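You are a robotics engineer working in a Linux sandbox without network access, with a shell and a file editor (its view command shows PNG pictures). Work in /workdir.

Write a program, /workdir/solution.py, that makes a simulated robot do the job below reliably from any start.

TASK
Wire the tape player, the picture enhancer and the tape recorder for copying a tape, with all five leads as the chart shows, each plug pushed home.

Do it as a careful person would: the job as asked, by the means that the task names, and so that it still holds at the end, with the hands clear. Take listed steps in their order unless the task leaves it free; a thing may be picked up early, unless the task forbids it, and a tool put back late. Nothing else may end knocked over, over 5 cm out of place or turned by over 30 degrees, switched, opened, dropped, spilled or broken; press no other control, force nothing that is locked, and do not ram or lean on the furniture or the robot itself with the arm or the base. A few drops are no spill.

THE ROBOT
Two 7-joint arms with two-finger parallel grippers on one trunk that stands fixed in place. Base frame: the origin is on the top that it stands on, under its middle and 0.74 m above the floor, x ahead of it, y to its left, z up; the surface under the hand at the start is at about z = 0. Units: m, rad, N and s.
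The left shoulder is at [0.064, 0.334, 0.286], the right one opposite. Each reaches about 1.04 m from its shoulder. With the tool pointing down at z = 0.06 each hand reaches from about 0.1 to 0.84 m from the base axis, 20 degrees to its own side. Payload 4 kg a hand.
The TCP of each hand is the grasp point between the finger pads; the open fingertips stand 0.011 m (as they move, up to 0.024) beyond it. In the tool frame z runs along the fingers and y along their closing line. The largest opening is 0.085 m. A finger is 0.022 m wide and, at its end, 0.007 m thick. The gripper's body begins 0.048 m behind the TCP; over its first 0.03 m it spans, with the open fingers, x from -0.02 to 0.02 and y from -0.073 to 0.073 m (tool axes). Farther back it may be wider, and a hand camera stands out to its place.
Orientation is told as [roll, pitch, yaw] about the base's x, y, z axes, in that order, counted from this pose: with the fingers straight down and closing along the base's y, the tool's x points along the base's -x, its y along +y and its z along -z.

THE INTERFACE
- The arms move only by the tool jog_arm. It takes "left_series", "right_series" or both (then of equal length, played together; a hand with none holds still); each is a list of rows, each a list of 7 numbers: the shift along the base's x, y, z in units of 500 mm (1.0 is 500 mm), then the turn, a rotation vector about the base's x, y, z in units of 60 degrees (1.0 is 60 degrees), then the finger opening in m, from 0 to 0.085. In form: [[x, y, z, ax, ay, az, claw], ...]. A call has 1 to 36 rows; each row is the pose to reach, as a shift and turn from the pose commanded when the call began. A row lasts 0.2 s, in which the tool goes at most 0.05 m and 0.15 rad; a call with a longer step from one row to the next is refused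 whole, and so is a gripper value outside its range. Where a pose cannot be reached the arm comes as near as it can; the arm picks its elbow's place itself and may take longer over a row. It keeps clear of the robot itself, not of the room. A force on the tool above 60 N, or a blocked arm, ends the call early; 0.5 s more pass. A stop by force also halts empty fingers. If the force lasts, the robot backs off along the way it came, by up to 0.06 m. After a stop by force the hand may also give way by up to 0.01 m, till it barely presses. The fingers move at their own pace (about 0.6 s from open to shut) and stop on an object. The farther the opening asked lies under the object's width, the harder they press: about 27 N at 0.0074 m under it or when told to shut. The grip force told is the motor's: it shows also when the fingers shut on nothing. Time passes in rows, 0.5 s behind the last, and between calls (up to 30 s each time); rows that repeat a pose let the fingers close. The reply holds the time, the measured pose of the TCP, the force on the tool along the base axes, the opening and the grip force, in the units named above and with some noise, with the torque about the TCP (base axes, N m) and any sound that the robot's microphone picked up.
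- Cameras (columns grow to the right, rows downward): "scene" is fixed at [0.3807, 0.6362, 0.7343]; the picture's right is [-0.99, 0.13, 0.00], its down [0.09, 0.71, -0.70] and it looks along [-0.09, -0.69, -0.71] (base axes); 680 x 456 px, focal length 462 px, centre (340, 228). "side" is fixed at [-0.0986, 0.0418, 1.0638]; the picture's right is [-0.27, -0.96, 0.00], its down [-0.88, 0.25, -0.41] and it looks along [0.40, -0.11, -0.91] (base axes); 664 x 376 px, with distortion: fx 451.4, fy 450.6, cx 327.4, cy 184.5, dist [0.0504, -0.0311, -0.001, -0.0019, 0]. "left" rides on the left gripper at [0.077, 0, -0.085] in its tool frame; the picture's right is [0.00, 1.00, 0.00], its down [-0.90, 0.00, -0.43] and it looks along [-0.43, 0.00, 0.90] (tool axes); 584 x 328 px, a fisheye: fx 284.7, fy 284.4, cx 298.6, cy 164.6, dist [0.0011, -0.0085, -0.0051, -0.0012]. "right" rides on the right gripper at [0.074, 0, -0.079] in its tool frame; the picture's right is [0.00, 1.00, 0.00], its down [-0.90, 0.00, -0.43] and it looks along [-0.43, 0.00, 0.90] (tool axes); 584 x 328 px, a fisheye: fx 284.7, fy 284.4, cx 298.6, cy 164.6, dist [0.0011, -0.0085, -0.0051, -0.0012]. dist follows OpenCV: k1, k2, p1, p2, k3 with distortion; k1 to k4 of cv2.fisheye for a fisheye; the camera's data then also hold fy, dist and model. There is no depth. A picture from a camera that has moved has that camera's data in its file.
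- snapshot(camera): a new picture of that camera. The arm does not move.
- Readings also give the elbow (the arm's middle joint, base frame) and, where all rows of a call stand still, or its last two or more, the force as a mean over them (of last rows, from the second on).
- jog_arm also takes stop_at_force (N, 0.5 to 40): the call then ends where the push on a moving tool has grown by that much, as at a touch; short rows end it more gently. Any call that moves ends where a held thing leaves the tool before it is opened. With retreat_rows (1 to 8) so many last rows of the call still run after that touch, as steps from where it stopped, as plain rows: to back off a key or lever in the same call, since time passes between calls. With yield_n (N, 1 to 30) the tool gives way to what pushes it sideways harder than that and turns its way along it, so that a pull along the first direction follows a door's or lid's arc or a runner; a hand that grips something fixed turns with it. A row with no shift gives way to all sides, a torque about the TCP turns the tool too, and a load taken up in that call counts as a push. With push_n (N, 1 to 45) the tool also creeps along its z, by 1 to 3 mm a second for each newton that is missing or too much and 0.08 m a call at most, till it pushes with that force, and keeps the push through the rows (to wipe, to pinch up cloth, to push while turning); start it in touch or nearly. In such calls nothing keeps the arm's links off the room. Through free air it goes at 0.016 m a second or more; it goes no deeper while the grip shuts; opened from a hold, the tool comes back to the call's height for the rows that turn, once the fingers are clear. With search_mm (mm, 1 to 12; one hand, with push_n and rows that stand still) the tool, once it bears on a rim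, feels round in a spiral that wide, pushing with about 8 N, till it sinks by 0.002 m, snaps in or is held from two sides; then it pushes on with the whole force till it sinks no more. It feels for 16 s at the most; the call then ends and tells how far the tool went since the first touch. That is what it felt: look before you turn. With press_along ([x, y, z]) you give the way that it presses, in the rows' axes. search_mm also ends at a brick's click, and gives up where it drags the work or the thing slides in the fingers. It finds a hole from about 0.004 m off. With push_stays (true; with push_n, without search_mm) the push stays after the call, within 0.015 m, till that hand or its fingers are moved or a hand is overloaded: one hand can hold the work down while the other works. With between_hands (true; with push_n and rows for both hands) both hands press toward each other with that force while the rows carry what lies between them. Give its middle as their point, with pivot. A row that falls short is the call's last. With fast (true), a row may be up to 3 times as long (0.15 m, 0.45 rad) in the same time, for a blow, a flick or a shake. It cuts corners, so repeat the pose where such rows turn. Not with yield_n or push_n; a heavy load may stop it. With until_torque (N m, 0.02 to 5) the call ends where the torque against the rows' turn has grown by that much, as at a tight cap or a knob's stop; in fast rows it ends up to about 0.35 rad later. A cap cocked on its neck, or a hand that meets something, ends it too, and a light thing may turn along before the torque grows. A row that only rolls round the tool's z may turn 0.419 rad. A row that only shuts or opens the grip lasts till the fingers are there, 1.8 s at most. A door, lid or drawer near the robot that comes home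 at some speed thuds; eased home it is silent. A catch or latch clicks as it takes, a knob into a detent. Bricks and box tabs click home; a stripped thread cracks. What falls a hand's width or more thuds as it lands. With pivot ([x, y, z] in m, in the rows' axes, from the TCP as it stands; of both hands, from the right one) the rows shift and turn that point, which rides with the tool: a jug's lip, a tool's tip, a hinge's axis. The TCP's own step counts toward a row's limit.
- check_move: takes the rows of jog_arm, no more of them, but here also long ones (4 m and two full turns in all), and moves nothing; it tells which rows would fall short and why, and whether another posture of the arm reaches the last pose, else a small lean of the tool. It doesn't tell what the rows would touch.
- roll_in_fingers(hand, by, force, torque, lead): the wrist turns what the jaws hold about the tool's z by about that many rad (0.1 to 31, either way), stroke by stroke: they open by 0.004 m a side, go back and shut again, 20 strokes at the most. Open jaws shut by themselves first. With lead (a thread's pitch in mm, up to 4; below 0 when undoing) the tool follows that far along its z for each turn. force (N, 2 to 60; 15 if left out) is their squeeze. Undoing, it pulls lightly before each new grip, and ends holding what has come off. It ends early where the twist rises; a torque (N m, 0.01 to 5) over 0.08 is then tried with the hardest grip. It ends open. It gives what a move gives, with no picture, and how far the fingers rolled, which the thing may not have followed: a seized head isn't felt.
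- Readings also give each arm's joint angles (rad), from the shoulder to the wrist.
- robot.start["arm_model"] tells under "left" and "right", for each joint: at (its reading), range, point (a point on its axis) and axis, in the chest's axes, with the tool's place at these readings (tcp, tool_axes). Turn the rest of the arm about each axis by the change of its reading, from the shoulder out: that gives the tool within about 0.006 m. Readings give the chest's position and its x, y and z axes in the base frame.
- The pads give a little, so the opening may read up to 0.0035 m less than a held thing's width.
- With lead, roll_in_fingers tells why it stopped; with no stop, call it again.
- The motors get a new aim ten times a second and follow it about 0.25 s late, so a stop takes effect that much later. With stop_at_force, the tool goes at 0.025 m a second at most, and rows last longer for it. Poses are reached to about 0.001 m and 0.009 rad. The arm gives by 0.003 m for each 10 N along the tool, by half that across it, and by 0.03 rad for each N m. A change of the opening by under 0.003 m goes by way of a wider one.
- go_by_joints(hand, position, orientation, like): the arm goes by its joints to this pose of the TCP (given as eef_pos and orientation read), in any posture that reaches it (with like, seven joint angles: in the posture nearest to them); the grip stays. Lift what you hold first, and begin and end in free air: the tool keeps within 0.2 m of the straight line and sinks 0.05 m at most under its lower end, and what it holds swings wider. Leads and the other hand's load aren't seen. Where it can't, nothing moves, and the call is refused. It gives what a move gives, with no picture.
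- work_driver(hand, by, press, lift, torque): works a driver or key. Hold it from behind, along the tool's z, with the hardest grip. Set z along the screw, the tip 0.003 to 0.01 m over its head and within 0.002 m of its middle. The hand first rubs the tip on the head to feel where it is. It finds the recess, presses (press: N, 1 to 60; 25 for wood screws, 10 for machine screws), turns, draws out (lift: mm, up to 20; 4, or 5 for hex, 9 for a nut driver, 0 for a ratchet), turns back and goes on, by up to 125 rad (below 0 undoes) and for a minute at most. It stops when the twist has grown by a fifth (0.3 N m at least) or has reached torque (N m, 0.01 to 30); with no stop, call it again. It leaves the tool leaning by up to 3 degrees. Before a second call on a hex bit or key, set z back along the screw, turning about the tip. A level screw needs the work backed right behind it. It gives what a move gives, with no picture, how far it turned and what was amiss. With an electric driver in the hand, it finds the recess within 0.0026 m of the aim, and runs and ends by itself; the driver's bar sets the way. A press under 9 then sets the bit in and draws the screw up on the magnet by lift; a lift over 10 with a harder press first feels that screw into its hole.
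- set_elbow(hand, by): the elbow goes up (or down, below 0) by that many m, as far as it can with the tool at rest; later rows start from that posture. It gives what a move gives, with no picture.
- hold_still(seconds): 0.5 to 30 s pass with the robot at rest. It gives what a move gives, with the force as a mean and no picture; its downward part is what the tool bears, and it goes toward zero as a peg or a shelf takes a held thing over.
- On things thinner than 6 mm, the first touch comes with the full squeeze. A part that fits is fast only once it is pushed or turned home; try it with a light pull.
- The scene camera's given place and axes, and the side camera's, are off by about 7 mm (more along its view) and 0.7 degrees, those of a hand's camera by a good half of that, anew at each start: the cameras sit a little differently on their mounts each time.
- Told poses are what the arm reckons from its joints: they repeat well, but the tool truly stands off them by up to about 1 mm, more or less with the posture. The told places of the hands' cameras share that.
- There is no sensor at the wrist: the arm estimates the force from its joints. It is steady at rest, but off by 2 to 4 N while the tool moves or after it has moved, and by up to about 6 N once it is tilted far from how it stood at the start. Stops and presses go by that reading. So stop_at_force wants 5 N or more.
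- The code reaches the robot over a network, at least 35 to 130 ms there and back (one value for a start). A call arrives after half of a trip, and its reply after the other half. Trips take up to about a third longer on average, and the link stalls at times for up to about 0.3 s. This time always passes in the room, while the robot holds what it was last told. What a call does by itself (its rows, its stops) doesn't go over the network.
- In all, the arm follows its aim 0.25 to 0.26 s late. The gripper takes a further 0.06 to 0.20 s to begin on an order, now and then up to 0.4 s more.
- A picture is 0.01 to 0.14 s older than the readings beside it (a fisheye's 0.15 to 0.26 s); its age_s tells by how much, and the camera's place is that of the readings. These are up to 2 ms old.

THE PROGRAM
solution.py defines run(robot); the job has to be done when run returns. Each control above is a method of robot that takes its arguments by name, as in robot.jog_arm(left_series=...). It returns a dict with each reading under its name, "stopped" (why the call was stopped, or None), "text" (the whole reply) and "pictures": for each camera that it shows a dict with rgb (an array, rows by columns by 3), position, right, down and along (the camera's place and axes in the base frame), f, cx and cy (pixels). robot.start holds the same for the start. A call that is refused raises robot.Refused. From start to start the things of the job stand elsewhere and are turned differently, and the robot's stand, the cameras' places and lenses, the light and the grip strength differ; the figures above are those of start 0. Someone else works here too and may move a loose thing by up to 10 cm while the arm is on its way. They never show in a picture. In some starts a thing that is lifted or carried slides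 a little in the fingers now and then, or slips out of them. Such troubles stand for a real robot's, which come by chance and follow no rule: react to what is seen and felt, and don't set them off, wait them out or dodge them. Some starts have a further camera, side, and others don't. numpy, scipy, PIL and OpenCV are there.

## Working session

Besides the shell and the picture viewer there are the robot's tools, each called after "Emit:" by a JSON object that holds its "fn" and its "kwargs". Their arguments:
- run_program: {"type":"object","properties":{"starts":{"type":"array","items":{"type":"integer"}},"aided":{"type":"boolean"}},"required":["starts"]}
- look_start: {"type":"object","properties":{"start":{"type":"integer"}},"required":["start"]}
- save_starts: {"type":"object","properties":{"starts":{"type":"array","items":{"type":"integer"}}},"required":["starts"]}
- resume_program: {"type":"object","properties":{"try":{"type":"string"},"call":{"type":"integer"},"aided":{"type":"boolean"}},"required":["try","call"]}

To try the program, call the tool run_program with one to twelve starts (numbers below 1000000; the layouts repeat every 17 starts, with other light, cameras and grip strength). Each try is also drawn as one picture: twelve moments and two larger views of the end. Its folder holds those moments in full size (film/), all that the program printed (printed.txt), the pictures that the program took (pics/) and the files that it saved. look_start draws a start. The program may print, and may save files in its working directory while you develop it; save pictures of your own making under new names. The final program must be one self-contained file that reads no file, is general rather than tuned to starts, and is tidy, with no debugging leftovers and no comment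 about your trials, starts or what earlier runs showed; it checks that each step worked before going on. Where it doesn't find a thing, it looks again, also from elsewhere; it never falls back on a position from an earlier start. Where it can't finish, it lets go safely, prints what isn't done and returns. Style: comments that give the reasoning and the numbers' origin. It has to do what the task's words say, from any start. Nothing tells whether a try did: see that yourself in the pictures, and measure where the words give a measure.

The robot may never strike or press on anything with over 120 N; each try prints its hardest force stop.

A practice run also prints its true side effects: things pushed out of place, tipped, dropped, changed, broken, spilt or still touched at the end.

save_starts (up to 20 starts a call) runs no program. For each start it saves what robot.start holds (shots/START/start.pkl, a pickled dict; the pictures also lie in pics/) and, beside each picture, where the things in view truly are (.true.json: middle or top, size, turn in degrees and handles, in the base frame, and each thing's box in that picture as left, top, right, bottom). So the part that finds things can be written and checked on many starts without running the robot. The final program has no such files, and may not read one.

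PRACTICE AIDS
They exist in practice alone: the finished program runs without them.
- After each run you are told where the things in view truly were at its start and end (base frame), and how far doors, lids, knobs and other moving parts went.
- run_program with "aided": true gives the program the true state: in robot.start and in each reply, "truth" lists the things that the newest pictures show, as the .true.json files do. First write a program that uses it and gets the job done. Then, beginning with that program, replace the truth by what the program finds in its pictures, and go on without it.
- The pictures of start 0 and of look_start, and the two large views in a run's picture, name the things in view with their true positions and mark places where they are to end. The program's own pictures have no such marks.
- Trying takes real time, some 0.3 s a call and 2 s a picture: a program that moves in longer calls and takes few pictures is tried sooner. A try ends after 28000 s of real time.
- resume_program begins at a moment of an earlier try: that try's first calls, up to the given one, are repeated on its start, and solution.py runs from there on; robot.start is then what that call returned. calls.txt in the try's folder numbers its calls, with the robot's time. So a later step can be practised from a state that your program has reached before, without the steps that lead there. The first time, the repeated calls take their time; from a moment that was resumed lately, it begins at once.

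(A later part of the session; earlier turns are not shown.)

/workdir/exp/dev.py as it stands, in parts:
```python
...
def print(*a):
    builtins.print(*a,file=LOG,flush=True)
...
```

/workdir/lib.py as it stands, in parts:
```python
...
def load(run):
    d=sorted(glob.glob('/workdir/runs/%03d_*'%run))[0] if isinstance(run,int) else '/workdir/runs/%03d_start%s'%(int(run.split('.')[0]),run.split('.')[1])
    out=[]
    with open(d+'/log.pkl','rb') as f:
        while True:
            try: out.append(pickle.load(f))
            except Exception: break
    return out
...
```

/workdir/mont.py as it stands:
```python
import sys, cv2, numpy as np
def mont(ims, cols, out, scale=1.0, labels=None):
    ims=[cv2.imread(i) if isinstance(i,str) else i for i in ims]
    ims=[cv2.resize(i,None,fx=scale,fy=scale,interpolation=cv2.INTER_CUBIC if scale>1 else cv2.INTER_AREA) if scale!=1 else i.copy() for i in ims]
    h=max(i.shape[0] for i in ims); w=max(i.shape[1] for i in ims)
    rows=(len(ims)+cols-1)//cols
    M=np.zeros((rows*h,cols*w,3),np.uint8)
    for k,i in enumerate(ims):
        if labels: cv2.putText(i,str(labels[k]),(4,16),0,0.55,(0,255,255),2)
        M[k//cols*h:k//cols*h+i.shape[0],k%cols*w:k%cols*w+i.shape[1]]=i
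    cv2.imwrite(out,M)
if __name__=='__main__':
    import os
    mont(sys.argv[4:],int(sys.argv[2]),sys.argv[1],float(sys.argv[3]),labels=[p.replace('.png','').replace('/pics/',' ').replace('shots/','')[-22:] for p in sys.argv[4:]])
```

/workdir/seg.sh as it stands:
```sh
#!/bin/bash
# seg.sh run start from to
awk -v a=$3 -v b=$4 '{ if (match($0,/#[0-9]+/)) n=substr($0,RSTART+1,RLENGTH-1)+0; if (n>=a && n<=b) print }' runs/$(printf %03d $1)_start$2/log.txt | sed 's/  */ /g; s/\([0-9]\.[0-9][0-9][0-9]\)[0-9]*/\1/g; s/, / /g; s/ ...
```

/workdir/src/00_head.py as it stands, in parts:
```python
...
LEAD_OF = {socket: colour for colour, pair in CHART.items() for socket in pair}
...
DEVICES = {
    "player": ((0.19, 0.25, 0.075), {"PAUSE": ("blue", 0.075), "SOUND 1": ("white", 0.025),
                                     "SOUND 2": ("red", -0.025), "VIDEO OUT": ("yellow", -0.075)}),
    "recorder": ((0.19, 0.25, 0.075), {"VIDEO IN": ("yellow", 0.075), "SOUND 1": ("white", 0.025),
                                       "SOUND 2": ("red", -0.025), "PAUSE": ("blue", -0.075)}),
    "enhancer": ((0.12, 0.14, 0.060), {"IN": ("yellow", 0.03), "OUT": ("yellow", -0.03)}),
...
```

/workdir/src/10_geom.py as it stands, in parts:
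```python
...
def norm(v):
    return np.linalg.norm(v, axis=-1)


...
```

View /workdir/tmp/a.png

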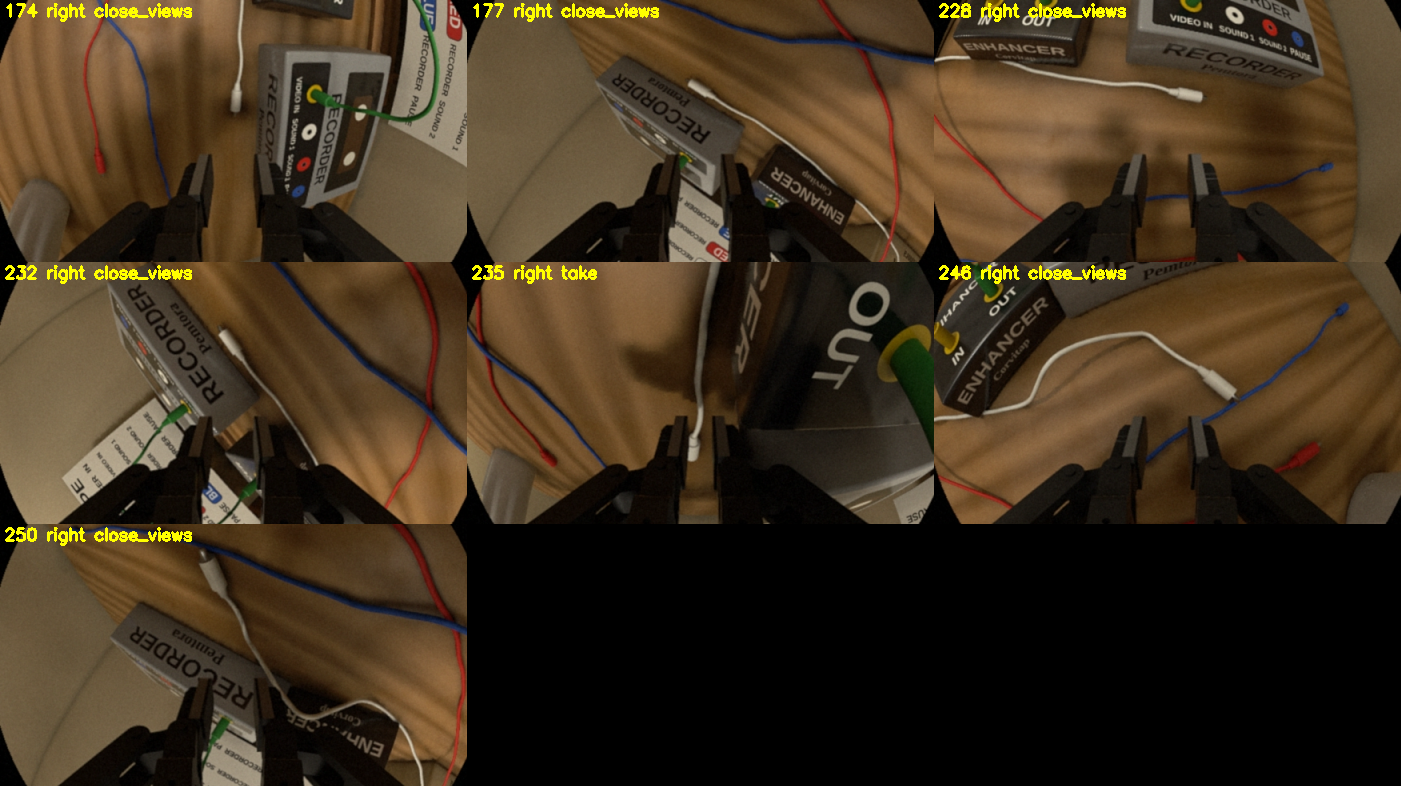

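```bash
cd /workdir; export OMP_NUM_THREADS=1 OPENBLAS_NUM_THREADS=1; cat > t2.py <<'E'
from lib import *
import collections
R=int(sys.argv[1]); C=collections.Counter(); ex=collections.defaultdict(list); take=[]
for s in sorted(int(d.split('start')[1]) for d in glob.glob('runs/%03d_*'%R)):
    L=load('%d.%d'%(R,s)); sock=None; P={}
    for name,n,kw,r in L[1:]:
        if name=='note':
            if kw=='plug': sock=r['socket']
        elif name=='snapshot':
            for k,p in P.items():
                for t in r.get('truth',[]):
                    if t['name']==LEAD_OF[k]+' plug' and norm(np.array(t['centre'][:2])-p['at'][:2])<0.035 and t['centre'][2]>0.05 and t['tilt']<10:
                        z0=DEVICES[k[0]][0][2]+(0.012 if LEAD_OF[k]=='blue' else 0.014); p['z'].append(round((t['centre'][2]-z0)*1000)); p['t']=t
        elif kw.get('push_n')==18:
            h='left' if 'left_series' in kw else 'right'
            P[sock]=dict(at=r[h+'_eef_pos'],F=r[h+'_wrist_force'],z=[])
    for k,p in P.items():
        if p['z']: C[LEAD_OF[k],p['z'][0],p['z'][-1]]+=1; ex[p['z'][0]].append(p['F']); last=p['t']
print(sorted(C.items()))
for k in ex: F=np.array(ex[k]); print(k,len(F),'Fz',np.percentile(F[:,2],[0,25,50,75,100]),'lat',np.percentile(norm(F[:,:2]),[0,25,50,75,100]))
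print(last)
E
python3 t2.py 33; ./seg.sh 33 69 28 38 | cut -c1-250
```

```text
[(('blue', 0, 0), 23), (('green', 0, 0), 20), (('green', 1, 1), 1), (('green', 2, 1), 3), (('red', 0, 0), 20), (('red', 1, 1), 4), (('white', 0, 0), 19), (('white', 1, 1), 4), (('yellow', 0, 0), 17), (('yellow', 0, 1), 1), (('yellow', 0, 3), 1), (('yellow', 1, 1), 3), (('yellow', 2, 0), 1), (('yellow', 2, 1), 1)]
0 101 Fz [11.9 16.4 17.1 18.2 21.5] lat [ 0.3162  2.6476  3.677   5.     12.3713]
1 12 Fz [15.1  15.7  16.7  17.55 19.9 ] lat [2.9275 3.3732 4.2559 5.0237 7.0725]
2 5 Fz [13.3 14.8 16.6 17.1 18.2] lat [ 5.1108  5.331   7.5895  8.0281 10.373 ]
{'name': 'blue plug', 'centre': [0.352, 0.184, 0.087], 'size': [0.013, 0.013, 0.052], 'yaw': 95.0, 'tilt': 1, 'foot_top_z': [0.061, 0.113]}
 #28 carry_out left [0.418 0.092 0.127] F [-2.9 -1.0 0.2] gap 0.013
 #30 push_home left [0.417 0.091 0.129] F [-1.6 -1.5 -1.7] gap 0.013
 #31 push_home left [0.418 0.092 0.113] F [0.1 0.3 0.6] gap 0.013 TOUCH r13
 #32 push_home left [0.418 0.094 0.104] F [-1.07 1.19 7.99] gap 0.012 the left tool went since the first touch: [-0.000 0.001 -0.008] heard: snap stop
 #33 push_home left [0.418 0.095 0.104] F [-4.15 2.85 13.61] gap 0.012
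 #34 carry_out left [0.418 0.095 0.104] F [-2.3 0.78 0.63] gap 0.023
 #35 carry_out left [0.434 0.152 0.195] F [-0.9 -0.8 -0.3] gap 0.023
== #35 t68 yellow ('enhancer' 'IN') 1
 guess #35 yellow [ 0.299 -0.062 0.006] head -98 match 0.66
 #36 close_views right [0.286 -0.081 0.113] F [-0.7 -0.7 0.1] gap 0.023
 #37 close_views go_ right [0.287 -0.081 0.112] F [-0.8 -0.9 1.1] gap 0.023
 #38 close_views right [0.287 -0.081 0.112] F [-0.6 -1.3 1.32] gap 0.023
```

```bash
cd /workdir && wc -l src/*.py && cat src/00_head.py src/10_geom.py src/20_arm.py
```

```text
    49 src/00_head.py
   101 src/10_geom.py
   132 src/20_arm.py
    86 src/30_view.py
   222 src/40_sockets.py
   240 src/50_leads.py
   424 src/60_body.py
   348 src/70_plan.py
    68 src/75_heave.py
   470 src/80_job.py
  2140 total
"""Wires the tape player, the picture enhancer and the tape recorder as the chart shows."""
import contextlib
import functools
import itertools
import re
from dataclasses import dataclass, replace

import cv2
import numpy as np
from scipy import ndimage
from scipy.spatial import cKDTree
from scipy.spatial.transform import Rotation

HANDS = ("left", "right")
OTHER = {"left": "right", "right": "left"}
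EX, EY, EZ = np.eye(3)
FINGERS_DOWN = np.diag([-1.0, 1.0, -1.0])  # the tool's axes at orientation [0, 0, 0]

# The chart, line by line: the lead's colour and the two sockets that it joins.
CHART = {
    "yellow": (("player", "VIDEO OUT"), ("enhancer", "IN")),
    "green": (("enhancer", "OUT"), ("recorder", "VIDEO IN")),
    "white": (("player", "SOUND 1"), ("recorder", "SOUND 1")),
    "red": (("player", "SOUND 2"), ("recorder", "SOUND 2")),
    "blue": (("player", "PAUSE"), ("recorder", "PAUSE")),
}
LEAD_OF = {socket: colour for colour, pair in CHART.items() for socket in pair}
PARTNER = {a: b for pair in CHART.values() for a, b in (pair, pair[::-1])}

# The devices as measured (m): depth, width and height; and for each labelled socket the colour
# of its ring and how far it lies to the left of the middle. All sockets are holes in the top.
DEVICES = {
    "player": ((0.19, 0.25, 0.075), {"PAUSE": ("blue", 0.075), "SOUND 1": ("white", 0.025),
                                     "SOUND 2": ("red", -0.025), "VIDEO OUT": ("yellow", -0.075)}),
    "recorder": ((0.19, 0.25, 0.075), {"VIDEO IN": ("yellow", 0.075), "SOUND 1": ("white", 0.025),
                                       "SOUND 2": ("red", -0.025), "PAUSE": ("blue", -0.075)}),
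    "enhancer": ((0.12, 0.14, 0.060), {"IN": ("yellow", 0.03), "OUT": ("yellow", -0.03)}),
}
SOCKET_INSET = 0.040   # from a device's front to its row of sockets
RING_RADIUS = 0.011

# The leads as measured (m). A plug is a pin, a barrel, whose face comes to sit on the device,
# and a tapering sleeve from which the cable leaves.
CABLE_LENGTH = {"yellow": 0.30, "green": 0.30, "white": 0.62, "red": 0.62, "blue": 0.76}
PIN_LENGTH = {"yellow": 0.010, "green": 0.010, "white": 0.010, "red": 0.010, "blue": 0.014}
CABLE_RADIUS = 0.002
BARREL_RADIUS = 0.0065
BARREL_LENGTH = 0.026
PLUG_LENGTH = 0.038    # barrel and sleeve


# ---------------------------------------------------------------------------------------------
# Geometry
# ---------------------------------------------------------------------------------------------

def norm(v):
    return np.linalg.norm(v, axis=-1)


def unit(v):
    v = np.asarray(v, float)
    return v / np.maximum(norm(v), 1e-12)[..., None]


def turn(rotvec):
    return Rotation.from_rotvec(rotvec).as_matrix()


def rotvec(matrix):
    return Rotation.from_matrix(matrix).as_rotvec()


def level(angle):
    """The level direction at this angle from the base's x."""
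    return np.stack([np.cos(angle), np.sin(angle), np.zeros_like(angle)], -1)


def heading(v):
    return np.arctan2(v[1], v[0])


def wrap(angle):
    return (angle + np.pi) % (2 * np.pi) - np.pi


def ramp(value, zero, one):
    """0 at `zero`, 1 at `one`, linear in between and flat outside."""
    return np.clip((value - zero) / (one - zero), 0, 1)


def pose(position, axes):
    result = np.eye(4)
    result[:3, :3], result[:3, 3] = axes, position
    return result


def aligned(position, along, up):
    """The pose with its x along one direction and its z as near as can be to the other."""
    across = unit(np.cross(up, along))
    return pose(position, np.c_[along, across, np.cross(along, across)])


def shifted(frame, shift):
    return pose(frame[:3, 3] + shift, frame[:3, :3])


def outward(frame, points):
    """Points given in a frame, in the frame's parent."""
    return np.asarray(points) @ frame[:3, :3].T + frame[:3, 3]


def carried(frames, points):
    """The same for many frames at once."""
    frames = np.asarray(frames)
    return frames[..., None, :3, 3] + points @ np.swapaxes(frames[..., :3, :3], -1, -2)


def inward(frame, points):
    """Points given in a frame's parent, in the frame."""
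    return (np.asarray(points) - frame[:3, 3]) @ frame[:3, :3]


def blend(a, b, shares):
    """The poses at these shares of the way from one pose to another."""
    shift, swing = b[:3, 3] - a[:3, 3], rotvec(b[:3, :3] @ a[:3, :3].T)
    shares = np.asarray(shares)[:, None]
    return list(map(pose, a[:3, 3] + shares * shift, turn(shares * swing) @ a[:3, :3]))


def steps_through(poses, step=0.048, angle=0.14):
    """Poses from the first (left out) through all others, in steps that a row allows."""
    result = []
    for a, b in zip(poses, poses[1:]):
        swing = np.arccos(np.clip((np.sum(a[:3, :3] * b[:3, :3]) - 1) / 2, -1, 1))
        count = int(max(1, np.ceil(norm(b[:3, 3] - a[:3, 3]) / step), np.ceil(swing / angle)))
        result += blend(a, b, np.arange(1, count + 1) / count)
    return result


def box_distance(points, half):
    """Signed distance from a box that is centred on the origin."""
    x, y, z = (np.abs(points[..., i]) - half[i] for i in range(3))
    outside = np.sqrt(np.maximum(x, 0) ** 2 + np.maximum(y, 0) ** 2 + np.maximum(z, 0) ** 2)
    return outside + np.minimum(np.maximum(np.maximum(x, y), z), 0)


def segment_distance(points, a, b):
    a, b = np.asarray(a, float), np.asarray(b, float)
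    share = np.clip((points - a) @ (b - a) / max((b - a) @ (b - a), 1e-12), 0, 1)
    return norm(points - a - share[..., None] * (b - a))


# ---------------------------------------------------------------------------------------------
# The robot's shape and kinematics
# ---------------------------------------------------------------------------------------------

PAD_END = 0.0238       # how far the nearly shut fingertips stand beyond the TCP
PAD_HALF = 0.011       # half a finger's width
WRIST = (0, 0, -0.30)  # the wrist joint, in tool axes


@functools.cache
def hand_balls(gap):
    """The nearly shut hand as balls (x, y, z, radius) in tool axes, after its outline."""
    balls = []
    for sx, sy in itertools.product((-1, 1), (-1, 1)):
        balls += [(sx * x, sy * y, z, r) for x, y, z, r in (
            (0.0080, gap / 2 + 0.0035, 0.0205, 0.0037),        # fingertip
            (0.0060, gap / 2 + 0.0060, 0.0110, 0.0065),        # finger
            (0.0060, gap / 2 + 0.0060, -0.0020, 0.0068),
            (0.0080, gap / 2 + 0.0080, -0.0200, 0.0100),       # its two hinges
            (0.0050, gap / 2 + 0.0230, -0.0250, 0.0100),
            (0.0080, gap / 2 + 0.0060, -0.0400, 0.0120),       # inner link
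            (0.0030, gap / 4 + 0.0350, -0.0470, 0.0130),       # outer link
            (0.0030, gap / 6 + 0.0490, -0.0680, 0.0140))]      # knuckle
    for sy in (-1, 1):
        balls += [(0.0, sy * (gap / 2 + 0.0035), 0.0203, 0.0037),   # middle of the fingertip
                  (0.0, sy * 0.022, -0.072, 0.024),            # palm
                  (-0.042, sy * 0.010, -0.094, 0.016),         # box on the back of the hand
                  (-0.042, sy * 0.010, -0.110, 0.016),
                  (0.063, sy * 0.030, -0.153, 0.022)]          # housing on the wrist
    balls += [(0.063, 0.0, -0.153, 0.022), (0.080, 0.0, -0.097, 0.026)]   # ... and the camera
    balls += [(0.0, 0.0, z, 0.041) for z in (-0.115, -0.15, -0.185, -0.22)]
    return np.array(balls)


# The same, coarsely, for keeping well away from things.
HAND_HULL = np.array([(0, 0, -0.21, 0.043), (0, 0, -0.16, 0.043), (-0.008, 0, -0.11, 0.05),
                      (0.058, 0.022, -0.153, 0.03), (0.058, -0.022, -0.153, 0.03),
                      (0.08, 0, -0.097, 0.027), (0, 0.04, -0.06, 0.035), (0, -0.04, -0.06, 0.035),
                      (0, 0, -0.005, 0.03)])


class Arm:
    """One arm's kinematics, for many postures at a time."""

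    # The links as balls: (joints before it, between which joints, share of the way, radius).
    LINKS = ([(1, 0, 1, s, 0.052) for s in (-0.9, -0.45, 0.0, 0.45)] + [(1, 0, 1, 1.0, 0.072)]
             + [(2, 1, 3, s, 0.058) for s in (0.2, 0.35, 0.5, 0.65, 0.8)] + [(3, 1, 3, 1.0, 0.072)]
             + [(4, 3, 5, s, 0.052) for s in (0.25, 0.45, 0.65, 0.82)] + [(5, 3, 5, 1.0, 0.058)]
             + [(6, 5, 6, 0.3, 0.045)])
    COLUMN = 5   # so many of these balls make up the column that carries the shoulder

    def __init__(self, model, chest):
        self.at = np.array(model["at"])
        self.low, self.high = np.array(model["range"]).T
        self.points = outward(chest, model["point"])
        self.axes = unit(np.array(model["axis"]) @ chest[:3, :3].T)
        self.tool = chest @ pose(model["tcp"], turn(rotvec(np.array(model["tool_axes"]).T)))
        self.skew = np.array([np.cross(np.eye(3), a) for a in self.axes])
        self.radii = np.array([link[4] for link in self.LINKS])

    def forward(self, q):
        """For postures q (n x 7): a point on each joint's axis, the axes and the tool's pose."""
        n = len(q)
        axes, origin = np.tile(np.eye(3), (n, 1, 1)), np.zeros((n, 3))
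        points, directions = np.empty((n, 7, 3)), np.empty((n, 7, 3))
        for i in range(7):
            points[:, i], directions[:, i] = axes @ self.points[i] + origin, axes @ self.axes[i]
            angle, k = (q[:, i] - self.at[i])[:, None, None], self.skew[i]
            axes = axes @ (np.eye(3) + np.sin(angle) * k + (1 - np.cos(angle)) * (k @ k))
            origin = points[:, i] - axes @ self.points[i]
        tool = np.tile(np.eye(4), (n, 1, 1))
        tool[:, :3, :3], tool[:, :3, 3] = axes @ self.tool[:3, :3], axes @ self.tool[:3, 3] + origin
        return points, directions, tool

    def follow(self, q, goal, rounds):
        """Goes toward the goal poses with the least joint motion, as the real arm does.
        Gives the postures and what is left to go."""
        goal = np.broadcast_to(goal, (len(q), 4, 4))
        for done in range(rounds + 1):
            points, directions, tool = self.forward(q)
            swing = 0.5 * np.cross(tool[:, :3, :3], goal[:, :3, :3], axis=1).sum(2)
            error = np.concatenate([goal[:, :3, 3] - tool[:, :3, 3], 0.3 * swing], 1)
            if done == rounds:
                return q, np.abs(tool - goal).max((1, 2))
            jac = np.concatenate([np.cross(directions, tool[:, None, :3, 3] - points),
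                                  0.3 * directions], 2)
            gram = jac.transpose(0, 2, 1) @ jac + 1e-5 * np.eye(6)
            step = (jac @ np.linalg.solve(gram, error[..., None]))[..., 0]
            q = q + step / np.maximum(1, np.abs(step).max(1, keepdims=True) / 0.5)

    def slack(self, q):
        """How far the joint that is nearest to its end is from it."""
        return np.minimum(q - self.low, self.high - q).min(-1)

    def wrist(self, tools):
        return tools[..., :3, 3] - tools[..., :3, 2] * norm(self.tool[:3, 3] - self.points[5])

    def wrist_lever(self, q, way):
        """The longest lever that a force on the tool, along `way`, has about a wrist joint."""
        points, directions, tool = self.forward(q)
        levers = (np.cross(tool[:, None, :3, 3] - points, way) * directions).sum(2)
        return np.abs(levers[:, 4:]).max(1)

    def span(self, tools):
        """From the shoulder to the wrist; the elbow's range allows 0.28 to 0.73 m."""
        return norm(self.wrist(np.asarray(tools)) - self.points[1])

    def postures(self, goals):
        """Postures with the elbow up that reach the goals: (index of the goal, posture)."""
        seeds = []
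        for goal in goals:
            facing = heading(self.wrist(goal) - self.points[0]) * np.sign(self.axes[0][2])
            seeds += [(facing + swivel, 0.5 + 0.2 * abs(swivel), 1.3 * swivel, 1.7, roll, bend, 0)
                      for swivel in (-1.3, -0.8, -0.4, 0, 0.4, 0.8, 1.3)
                      for roll, bend in ((0, 1.0), (0, -0.8), (1.5, 1.0), (-1.5, 1.0))]
        index = np.repeat(np.arange(len(goals)), len(seeds) // len(goals))
        q, goals = np.array(seeds), np.array(goals)[index]
        _, directions, tool = self.forward(q)
        q[:, 6] = np.arctan2((np.cross(tool[:, :3, 1], goals[:, :3, 1]) * directions[:, 6]).sum(1),
                             (tool[:, :3, 1] * goals[:, :3, 1]).sum(1))
        q, left = self.follow(q, goals, 14)
        q = wrap(q)
        good = (left < 1e-3) & (self.slack(q) > 0)
        index, q = index[good], q[good]
        _, distinct = np.unique(np.c_[index, np.round(q / 0.5)], axis=0, return_index=True)
        return index[distinct], q[distinct]

    def link_centres(self, points):
        return np.stack([points[:, a] + s * (points[:, b] - points[:, a])
                         for _, a, b, s, _ in self.LINKS], 1)
```

```bash
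cd /workdir && cat src/80_job.py
```

```text
# ---------------------------------------------------------------------------------------------
# The job
# ---------------------------------------------------------------------------------------------

# From the middle of the row outward: so no finished lead hangs over a socket that is still
# empty, and the hand, which ends up on the outer side, meets no standing plug.
ORDER = [("player", "VIDEO OUT"), ("enhancer", "IN"), ("recorder", "VIDEO IN"), ("enhancer", "OUT"),
         ("player", "SOUND 2"), ("recorder", "SOUND 1"), ("player", "SOUND 1"), ("recorder", "SOUND 2"),
         ("player", "PAUSE"), ("recorder", "PAUSE")]
MOST_TRIES = 14        # for each socket
MOST_HEAVES = 5
MOST_TIME = 5000       # s; a job without mishaps takes about 600
TUG = 11               # N; a free lead pulls with under 1 N, but the reading drifts by up to 6


class Job:
    def __init__(self, robot):
        self.body, self.room, self.first_places = Body(robot), None, None
        self.sighted = {colour: [] for colour in CHART}   # free plugs, roughly, as last seen
        self.tries = dict.fromkeys(ORDER, 0)
        self.setbacks = dict.fromkeys(ORDER, 0)
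        self.heaves, self.missed = 0, np.zeros(3)
        self.caught = []      # sockets whose plug's cable may lie under a device
        self.hemmed = set()   # sockets whose plug could not be got at
        self.unsure = set()   # sockets to look at
        self.loose = []       # sockets whose plug may have popped, the likeliest first
        self.strained = set()   # sockets whose plug was tugged at: it creeps up to 4 mm before it pops

    # Looking

    def find_devices(self):
        body, views = self.body, list(self.body.first_views)
        for hand in HANDS:
            body.grip(hand, READY_GAP)
        for pan in (0.3, -0.6, 0.3, None):
            devices = {name: fit_device(name, [ring for view in views for ring in find_rings(view, size[2])])
                       for name, (size, _) in DEVICES.items()}
            if all(devices.values()):
                break
            if pan is None:
                raise Setback("not all three devices were found")
            for hand in HANDS:   # back and up from where they start, the hands meet nothing
                tool = body.tool(hand)
                goal = pose(tool[:3, 3] + [-0.035, 0, 0.02], turn(pan * EX) @ tool[:3, :3])
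                body.jog(hand, steps_through([tool, goal, goal]))
                views.append(body.view(hand))
        self.room = body.room = Room(devices, [arm.points[0] * [1, 1, 0] for arm in body.arms.values()])
        self.first_places = {name: device.place for name, device in devices.items()}
        body.tracker = Tracker(body.cameras, devices)
        for view in views:
            body.tracker.learn(view)

    def note_plugs(self, view, colours):
        for colour in colours:
            for plug in spot_plugs(view, colour, self.room):
                same = [p for p in self.sighted[colour] if norm(p.centre - plug.centre) < 0.03]
                self.forget(plug, 0.03)
                self.sighted[colour].append(max(same + [plug], key=lambda p: p.match))

    def forget(self, plug, within):
        self.sighted[plug.colour] = [p for p in self.sighted[plug.colour] if norm(p.centre - plug.centre) > within]

    def survey(self, ahead, aside, colours):
        """Looks down on a part of the table, counted from the middle of the enhancer."""
        target = self.room.devices["enhancer"].frame[:3, 3] + [ahead, aside, 0]
        eyes = [np.array([x, target[1] - share * aside, z]) for share in (0, 0.2) for z in (0.38, 0.44)
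                for x in np.clip(target[0] + np.array([-0.04, 0.04]), 0.22, 0.4)]
        view = self.body.look_at("left" if aside > 0 else "right", target, eyes, (EX, -EX))
        if view:
            self.note_plugs(view, colours)

    def close_views(self, guess):
        """Two pictures from either side of the plug: a cable shows its height only across it."""
        along, target = level(heading(guess.axis)), guess.point(0.03)
        hands = HANDS if target[1] + 0.15 * along[1] > 0 else HANDS[::-1]
        views, sides = [], (-20, 20)
        for _ in range(2):
            spares = (sides[0] + 12, sides[1] - 12, sides[0] - 15, sides[1] + 15)
            for distances, hand, angles in itertools.product(((0.2, 0.25, 0.3), (0.35, 0.4)), hands, (sides, spares)):
                view = None
                for distance in distances:
                    eyes = [target + distance * unit(turn(angle * along) @ EZ + slant * along)
                            for angle in np.radians(angles) for slant in (-0.3, 0, 0.3)]
                    view = view or self.body.look_at(hand, target, [e for e in eyes if self.room.in_sight(e, guess.centre)])
                if view:
                    views.append(view)
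                    sight = view.eye - target
                    sides = np.degrees(np.arctan2(sight @ np.cross(along, EZ), sight[2])) + np.array([-40, 40])
                    break
        return views

    def find_plug(self, socket):
        """A free plug of the socket's lead, measured from close by, with the pictures. If both
        are free it takes the one at the socket's end of the lead."""
        colour, here, there = LEAD_OF[socket], self.room.socket(socket), self.room.socket(PARTNER[socket])
        side, free, checked = np.sign(here[1] - there[1]), 2 - (PARTNER[socket] in self.room.seated), []
        parts = [(ahead, aside * side) for ahead, aside in (
            (-0.17, 0.2), (-0.17, -0.2), (-0.1, 0.42), (-0.1, -0.42), (0, 0.12), (0, -0.12),
            (-0.3, 0.1), (-0.3, 0.5), (-0.3, -0.5), (0.03, 0.4), (0.03, -0.4))]

        def credit(plug):
            return plug.match - 0.15 * sum(norm(plug.centre - place) < 0.04 for place in checked)

        def fitness(plug):
            return side * (0.03 * plug.axis[1] + 0.3 * np.clip(plug.centre[1] - (here[1] + there[1]) / 2, -0.3, 0.3))

        for _ in range(25):
            # The more of the table has been searched, the poorer a guess is worth a close look.
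            early = len(parts) > 7
            likely = [p for p in self.sighted[colour] if credit(p) > (0.42 if early else 0.3 if parts else 0.18)]
            guess = max(likely, default=None, key=lambda p: min(credit(p), 0.5) + fitness(p))
            if guess is None or (early and len(likely) < free and fitness(guess) < 0):
                if not parts:
                    break
                self.survey(*parts.pop(0), [colour])
                continue
            self.forget(guess, 0.05)
            checked.append(guess.centre)
            views = self.close_views(guess)
            plug = locate_plug(views, colour, guess.centre, self.room) if len(views) == 2 else None
            if plug is None:
                for view in views:
                    self.note_plugs(view, [colour])
                continue
            self.forget(plug, 0.05)
            self.sighted[colour].append(replace(plug, match=0.8))
            if norm(plug.centre - guess.centre) < 0.08 and abs(plug.axis @ unit(views[0].eye - views[1].eye)) < 0.75:
                return settled(plug, self.room), views
        raise Setback(f"no free {colour} plug was found")

    def look_down(self, sockets):
        """Pictures of the sockets from up to three sides, one at a time."""
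        for slant in ((-0.3, 0), (-0.1, 0.35), (-0.6, -0.3)):
            target = np.mean([self.room.socket(socket) for socket in sockets], 0)
            near, far = HANDS if target[1] > 0 else HANDS[::-1]
            eyes = [target + distance * unit([*slant, 1]) for distance in (0.26, 0.3, 0.34)]
            view = self.body.look_at(near, target, eyes, (EX, -EX)) or self.body.look_at(far, target, eyes)
            if view:
                yield view

    def measure(self, guess):
        """Finds a device anew that may have moved."""
        self.body.tracker.reset(guess)
        for _ in self.look_down([(guess.name, label) for label in guess.sockets]):
            if self.body.tracker.sure_of(guess.name):
                return self.room.devices[guess.name]
        raise Setback(f"the {guess.name} is not where it was thought to be")

    def review(self):
        """Looks at the unsure sockets of one device. Where no hole shows, a plug stands."""
        room, name = self.room, min(self.unsure)[0]
        covered = [socket for socket in self.unsure if socket[0] == name]
        self.unsure -= set(covered)
        for view in self.look_down(covered):
            for socket in [s for s in covered if seen_empty(view, room.socket(s))]:
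                covered.remove(socket)
                if socket in room.seated:
                    del room.seated[socket]
                    self.strained |= {PARTNER[socket]} & set(room.seated)
            if not covered or (self.all_snapped() and set(covered) <= set(room.seated)):
                return
        for socket in set(covered) - set(room.seated):
            room.seated[socket] = room.front(socket)
            self.loose.insert(0, socket)

    def all_snapped(self):
        return self.body.snaps - self.body.pops >= len(self.room.seated)

    # Handling

    def get_ready(self, carry):
        """Brings the hand aloft over the lead, in a posture that lasts through the carry."""
        body, hand = self.body, carry.hand

        def hindered():
            return body.rehearse(hand, body.joints(hand)[None], [carry.path])[0] < -0.003

        if body.rehearse(hand, carry.posture[None], [carry.path])[0] < 0.003:
            body.park(OTHER[hand])
        body.reach(hand, carry.posture)
        if hindered():
            body.park(OTHER[hand])
        if hindered():
            body.go_by_joints(hand, body.route(hand, [carry.posture]))
        if hindered():
            raise Setback(f"the {hand} arm has no room for the carry")

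    def take(self, carry, plug):
        body, hand, grasp = self.body, carry.hand, carry.grasp
        body.opening[hand] = grasp.gap
        body.move(hand, *carry.way_in[:2], step=0.025)
        view = body.view(hand)
        if grasp.station < BARREL_LENGTH and view.shows(plug.centre) and not self.room.hides(view.eye, plug.tail).any():
            again = refine_plug([view], plug, lying=True)
            if (again.match < 0.15 or norm(again.centre - plug.centre) > 0.008) and not self.seen_twice(plug):
                raise Setback("the plug is not where it was measured")
        # A cable is so thin that the fingertips have to graze what it lies on.
        goal = shifted(grasp.tool, -0.001 * (grasp.station > BARREL_LENGTH) * grasp.frame[:3, 2])
        body.move(hand, goal, step=0.004, stop_at_force=9)
        if norm((body.tool(hand) - goal)[:3, 3]) > 0.0035:
            raise Setback("the fingers came down on something")
        body.grip(hand, 0.0)
        self.check_hold(carry)

    def seen_twice(self, plug):
        """Whether the plug was missed at this same place before, and yet was found there again."""
        before, self.missed = self.missed, plug.centre
        return norm(plug.centre - before) < 0.004

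    def check_hold(self, carry):
        gap = self.body.gap(carry.hand)
        # On the barrel, or else on the cable or the sleeve; the pads give a little.
        least, most = (0.0112, 0.015) if carry.grasp.station < BARREL_LENGTH else (0.0008, 0.014)
        if not least < gap < most:
            raise Setback(f"the fingers, {1000 * gap:.1f} mm apart, do not hold the lead as they should")

    def push_home(self, carry, socket):
        """Pushes the held plug in until it snaps."""
        body, hand = self.body, carry.hand
        body.view(hand)   # the rings, from close by, set the socket's place right
        shift = self.room.socket(socket) + GRIP_STATION * EZ - carry.end[:3, 3]
        if norm(shift) > 0.01:
            raise Setback("the device has moved")
        over, home = shifted(carry.way[-1], shift), shifted(carry.way_out[0], shift)
        body.move(hand, over)
        heard = body.snaps
        body.move(hand, shifted(home, -0.008 * EZ), step=0.002, stop_at_force=15)
        for options in ({"push_n": 16, "search_mm": 5}, {"push_n": 24}):
            if body.snaps == heard:
                self.check_hold(carry)
                body.jog(hand, [body.tool(hand)] * 2, press_along=[0, 0, -1], **options)
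        if body.snaps == heard:
            raise Setback("the plug did not snap in")
        self.bear_down(hand)

    def bear_down(self, hand):
        """After a stop the hand gives way, which draws a plug up to 2 mm back out of its seat."""
        self.body.jog(hand, [self.body.tool(hand)] * 2, press_along=[0, 0, -1], push_n=18)

    def let_go(self, carry):
        self.body.grip(carry.hand, READY_GAP)
        self.body.move(carry.hand, *carry.way_out[1:], step=0.015)

    def carry_out(self, carry, plug, socket=None):
        """Makes the carry: into the socket, or else onto its resting place. After a mishap it
        lays the lead back where it was."""
        body, hand = self.body, carry.hand
        self.get_ready(carry)
        gone = []
        try:
            self.take(carry, plug)
            for part in (carry.way[:1], carry.way[1:]):
                gone += part
                stopped = body.move(hand, *part, step=0.02, stop_at_force=TUG)
                self.check_hold(carry)
                if stopped:
                    self.caught += [end for end in CHART[plug.colour] if end not in self.room.seated]
                    self.strained |= set(CHART[plug.colour]) & set(self.room.seated)
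                    raise Setback("the lead is caught")
            if socket:
                self.unsure.add(socket)
                self.push_home(carry, socket)
                self.unsure.remove(socket)
                self.room.seated[socket] = -carry.end[:3, 2]
            else:
                body.move(hand, carry.way_out[0], step=0.004, stop_at_force=7)
        except Setback:
            if body.gap(hand) < 0.0008:
                self.forget(plug, 0.05)
            self.lay_back(carry, gone)
            raise
        self.forget(plug, 0.05)
        self.let_go(carry)

    def press(self, socket):
        """Takes hold of a plug that stands in its socket, and pushes it home."""
        if socket not in self.room.seated:
            return
        body, lean = self.body, self.room.seated.pop(socket)   # it is no obstacle to this hold
        plug = Plug(LEAD_OF[socket], self.room.socket(socket) + 0.018 * EZ, -EZ)
        carry = Planner(body, plug, plug.tail, None, 0).pressing(socket)
        self.room.seated[socket] = lean
        if carry is None:
            raise Setback(f"no way to press the {LEAD_OF[socket]} plug")
        self.get_ready(carry)
        try:
            body.move(carry.hand, *carry.way_in[:2], step=0.025)
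            body.move(carry.hand, carry.way_in[2], step=0.004, stop_at_force=7)
            body.grip(carry.hand, 0.0)
            if body.gap(carry.hand) < 0.006:   # something else covered the hole
                del self.room.seated[socket]
            self.check_hold(carry)
            self.bear_down(carry.hand)
        finally:
            self.let_go(carry)

    def lay_back(self, carry, gone):
        body, hand = self.body, carry.hand
        if gone and body.gap(hand) > 0.0008:
            reached = np.argmin([np.abs(tool - body.tool(hand)).max() for tool in gone])
            body.jog(hand, steps_through([body.tool(hand), *gone[reached::-1], carry.way_in[1]], 0.02))
            body.jog(hand, steps_through([body.tool(hand), carry.grasp.tool], 0.004), stop_at_force=7)
        body.grip(hand, max(READY_GAP, carry.grasp.gap))
        body.jog(hand, steps_through([body.tool(hand), body.aloft(body.tool(hand))], 0.02))

    def study(self, socket):
        plug, views = self.find_plug(socket)
        return Planner(self.body, plug, trace_cable(views, plug.colour, plug.tail, self.room), Ground(views, plug, self.room),
                       min(0.3 * self.setbacks[socket], 1.5))

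    def unpin(self, socket):
        """Lifts a device off the cable of this socket's plug, if one stands on it."""
        planner = self.study(socket)
        if planner.pinned():
            self.measure(planner.pinned()[0])
        if not planner.pinned():
            return
        device, course = planner.pinned()
        goal = place_behind(self.room, device, course, self.first_places[device.name])
        if norm(goal.outline() - device.outline()).max() > 0.01:
            self.move_device(device, goal)
            self.caught = [socket] + [s for s in self.caught if s != PARTNER[socket]]

    def move_device(self, device, goal):
        body, motion = self.body, goal.frame @ np.linalg.inv(device.frame)
        self.heaves += 1
        holds = clasp(body, device, motion)
        if holds is None:
            raise Setback(f"no way to lift the {device.name}")
        far, near = HANDS if device.place[1] < 0 else HANDS[::-1]
        body.park(near)
        for hand in (far, near):
            route = body.route(hand, [holds[hand][1]])
            if route is None:
                raise Setback(f"no clear way for the {hand} arm")
            body.go_by_joints(hand, route)
        try:
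            for hand, (way, _) in holds.items():
                body.grip(hand, 0.0)
                body.move(hand, way[0])
                if body.move(hand, *way[1:], step=0.01, stop_at_force=10):
                    raise Setback("the fingers came down on something")
            body.heave(motion)
        finally:
            for hand, (way, _) in holds.items():
                out = unit((way[1] - way[2])[:3, 3])
                beside = shifted(body.tool(hand), 0.003 * out)
                body.jog(hand, [beside] * 2 + steps_through([beside, body.aloft(beside)], 0.015))
                body.grip(hand, READY_GAP)
        self.measure(goal)

    def follow_cable(self, socket):
        """A planner for the cable that leaves the plug in this socket, as far as it can be seen."""
        body, room, colour = self.body, self.room, LEAD_OF[socket]
        cable = Plug(colour, room.socket(socket) + BARREL_LENGTH / 2 * EZ, -EZ).tail
        while len(cable) * CABLE_STEP < CABLE_LENGTH[colour]:
            target, views = cable[-1] + 0.04 * unit(cable[-1] - cable[-2]), []
            for slant in ((-0.5, 0), (0, 0.4), (0, -0.4)):
                eyes = [target + distance * unit([slant[0] + nearer, slant[1], 1])
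                        for distance in (0.24, 0.3, 0.36) for nearer in (0, -0.2)]
                first, second = HANDS if target[1] > 0 else HANDS[::-1]
                views.append(body.look_at(first, target, eyes) or body.look_at(second, target, eyes))
            views = [view for view in views if view]
            if len(views) < 2:
                raise Setback(f"the {colour} cable is out of sight")
            more = trace_cable(views, colour, cable[-2:], room)
            cable = np.r_[cable, more[1:]]
            if len(more) < 25:
                break
        cable = cable[:int(CABLE_LENGTH[colour] / CABLE_STEP)][::-1]
        axis = unit(cable[0] - cable[1])
        end = Plug(colour, cable[0] + (PLUG_LENGTH - BARREL_LENGTH / 2) * axis, axis)
        return Planner(body, end, cable, Ground(views, end, room), 0.5)

    def advance(self, socket):
        """Seats a plug in the socket, or moves it to where that can be done next time."""
        colour, partner = LEAD_OF[socket], PARTNER[socket]
        if socket in self.hemmed and partner in self.room.seated:
            self.hemmed.remove(socket)
            planner = self.follow_cable(partner)
            carry = planner.swinging(partner)
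            if carry:
                self.carry_out(carry, planner.plug)
                self.sighted[colour] = []
                return
        self.hemmed.add(socket)
        planner = self.study(socket)
        plug = planner.plug
        seating = planner.seating(socket)
        shifting = planner.shifting(socket) if seating is None or self.tries[socket] % 4 == 0 else None
        carry = shifting or seating
        if carry is None:
            raise Setback(f"no way to take the {plug.colour} plug where it lies")
        if self.setbacks[socket] % 4:
            self.hemmed.remove(socket)
        self.carry_out(carry, plug, None if shifting else socket)
        self.hemmed.discard(socket)
        end = carry.end[:3, 3]
        for other in self.sighted[plug.colour]:
            other.centre = other.towed(end, arched=not shifting)
        if shifting:
            axis = carry.end[:3, 0]
            self.sighted[plug.colour].append(Plug(plug.colour, end + (carry.grasp.station - 0.013) * axis, axis, 1.0))

    def hems_mate(self, socket):
        """Whether beginning a long lead at this socket would tow its other plug up to a device."""
        room, colour = self.room, LEAD_OF[socket]
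        if CABLE_LENGTH[colour] < 0.4 or PARTNER[socket] in room.seated:
            return False
        moves = [(plug.centre, plug.towed(room.socket(socket))) for plug in self.sighted[colour] if plug.match > 0.35]
        return any(norm(end - start) > 0.03 and device.distance(end) < 0.04
                   for start, end in moves for device in room.devices.values())

    def next_socket(self, left):
        """A socket that gives trouble waits, as other moves may free its lead. So does one whose
        lead is better begun at the other end, and with it those further out on its device."""
        later = [s for s in left if self.hems_mate(s) and not self.hems_mate(PARTNER[s])]
        return min(left, key=lambda socket: ORDER.index(socket) + 0.4 * self.setbacks[socket] + 3.5 * any(
            s[0] == socket[0] and ORDER.index(s) <= ORDER.index(socket) for s in later))

    def work(self):
        self.find_devices()
        for ahead, aside in ((-0.12, -0.42), (-0.17, -0.15), (-0.12, 0.42), (-0.17, 0.15)):
            self.survey(ahead, aside, CHART)
        self.caught = [socket for socket in ORDER if any(
            runs_into(plug, self.room.devices[socket[0]]) for plug in self.sighted[LEAD_OF[socket]])]
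        body, seated, pops, finished = self.body, self.room.seated, 0, False
        while True:
            left = [s for s in ORDER if s not in seated and self.tries[s] < MOST_TRIES
                    and body.reading["time"] < MOST_TIME]
            if body.pops > pops or not (left or finished):
                self.unsure |= set(seated)
                self.loose = list(seated)[::-1]
            pops, finished = body.pops, not left
            try:
                if self.unsure:
                    self.review()
                elif self.loose and not self.all_snapped():
                    self.press(self.loose.pop(0))
                elif self.caught and self.heaves < MOST_HEAVES:
                    self.unpin(self.caught.pop(0))
                elif left:
                    socket = self.next_socket(left)
                    self.tries[socket] += 1
                    self.setbacks[socket] += 1
                    self.advance(socket)
                    self.setbacks[socket] -= 1
                elif self.strained:
                    self.press(self.strained.pop())
                else:
                    return
            except Setback as setback:
                print(f"Setback: {setback}.")


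def run(robot):
    job = Job(robot)
    try:
        job.work()
        for hand in HANDS:
            job.body.park(hand)
    except Setback as setback:
        print(f"Stopped: {setback}.")
    undone = [socket for socket in ORDER if job.room is None or socket not in job.room.seated]
    for device, label in undone:
        print(f"Not done: the {LEAD_OF[device, label]} lead is not in the {device}'s {label}.")
    if not undone:
        print("All ten plugs are home.")
```

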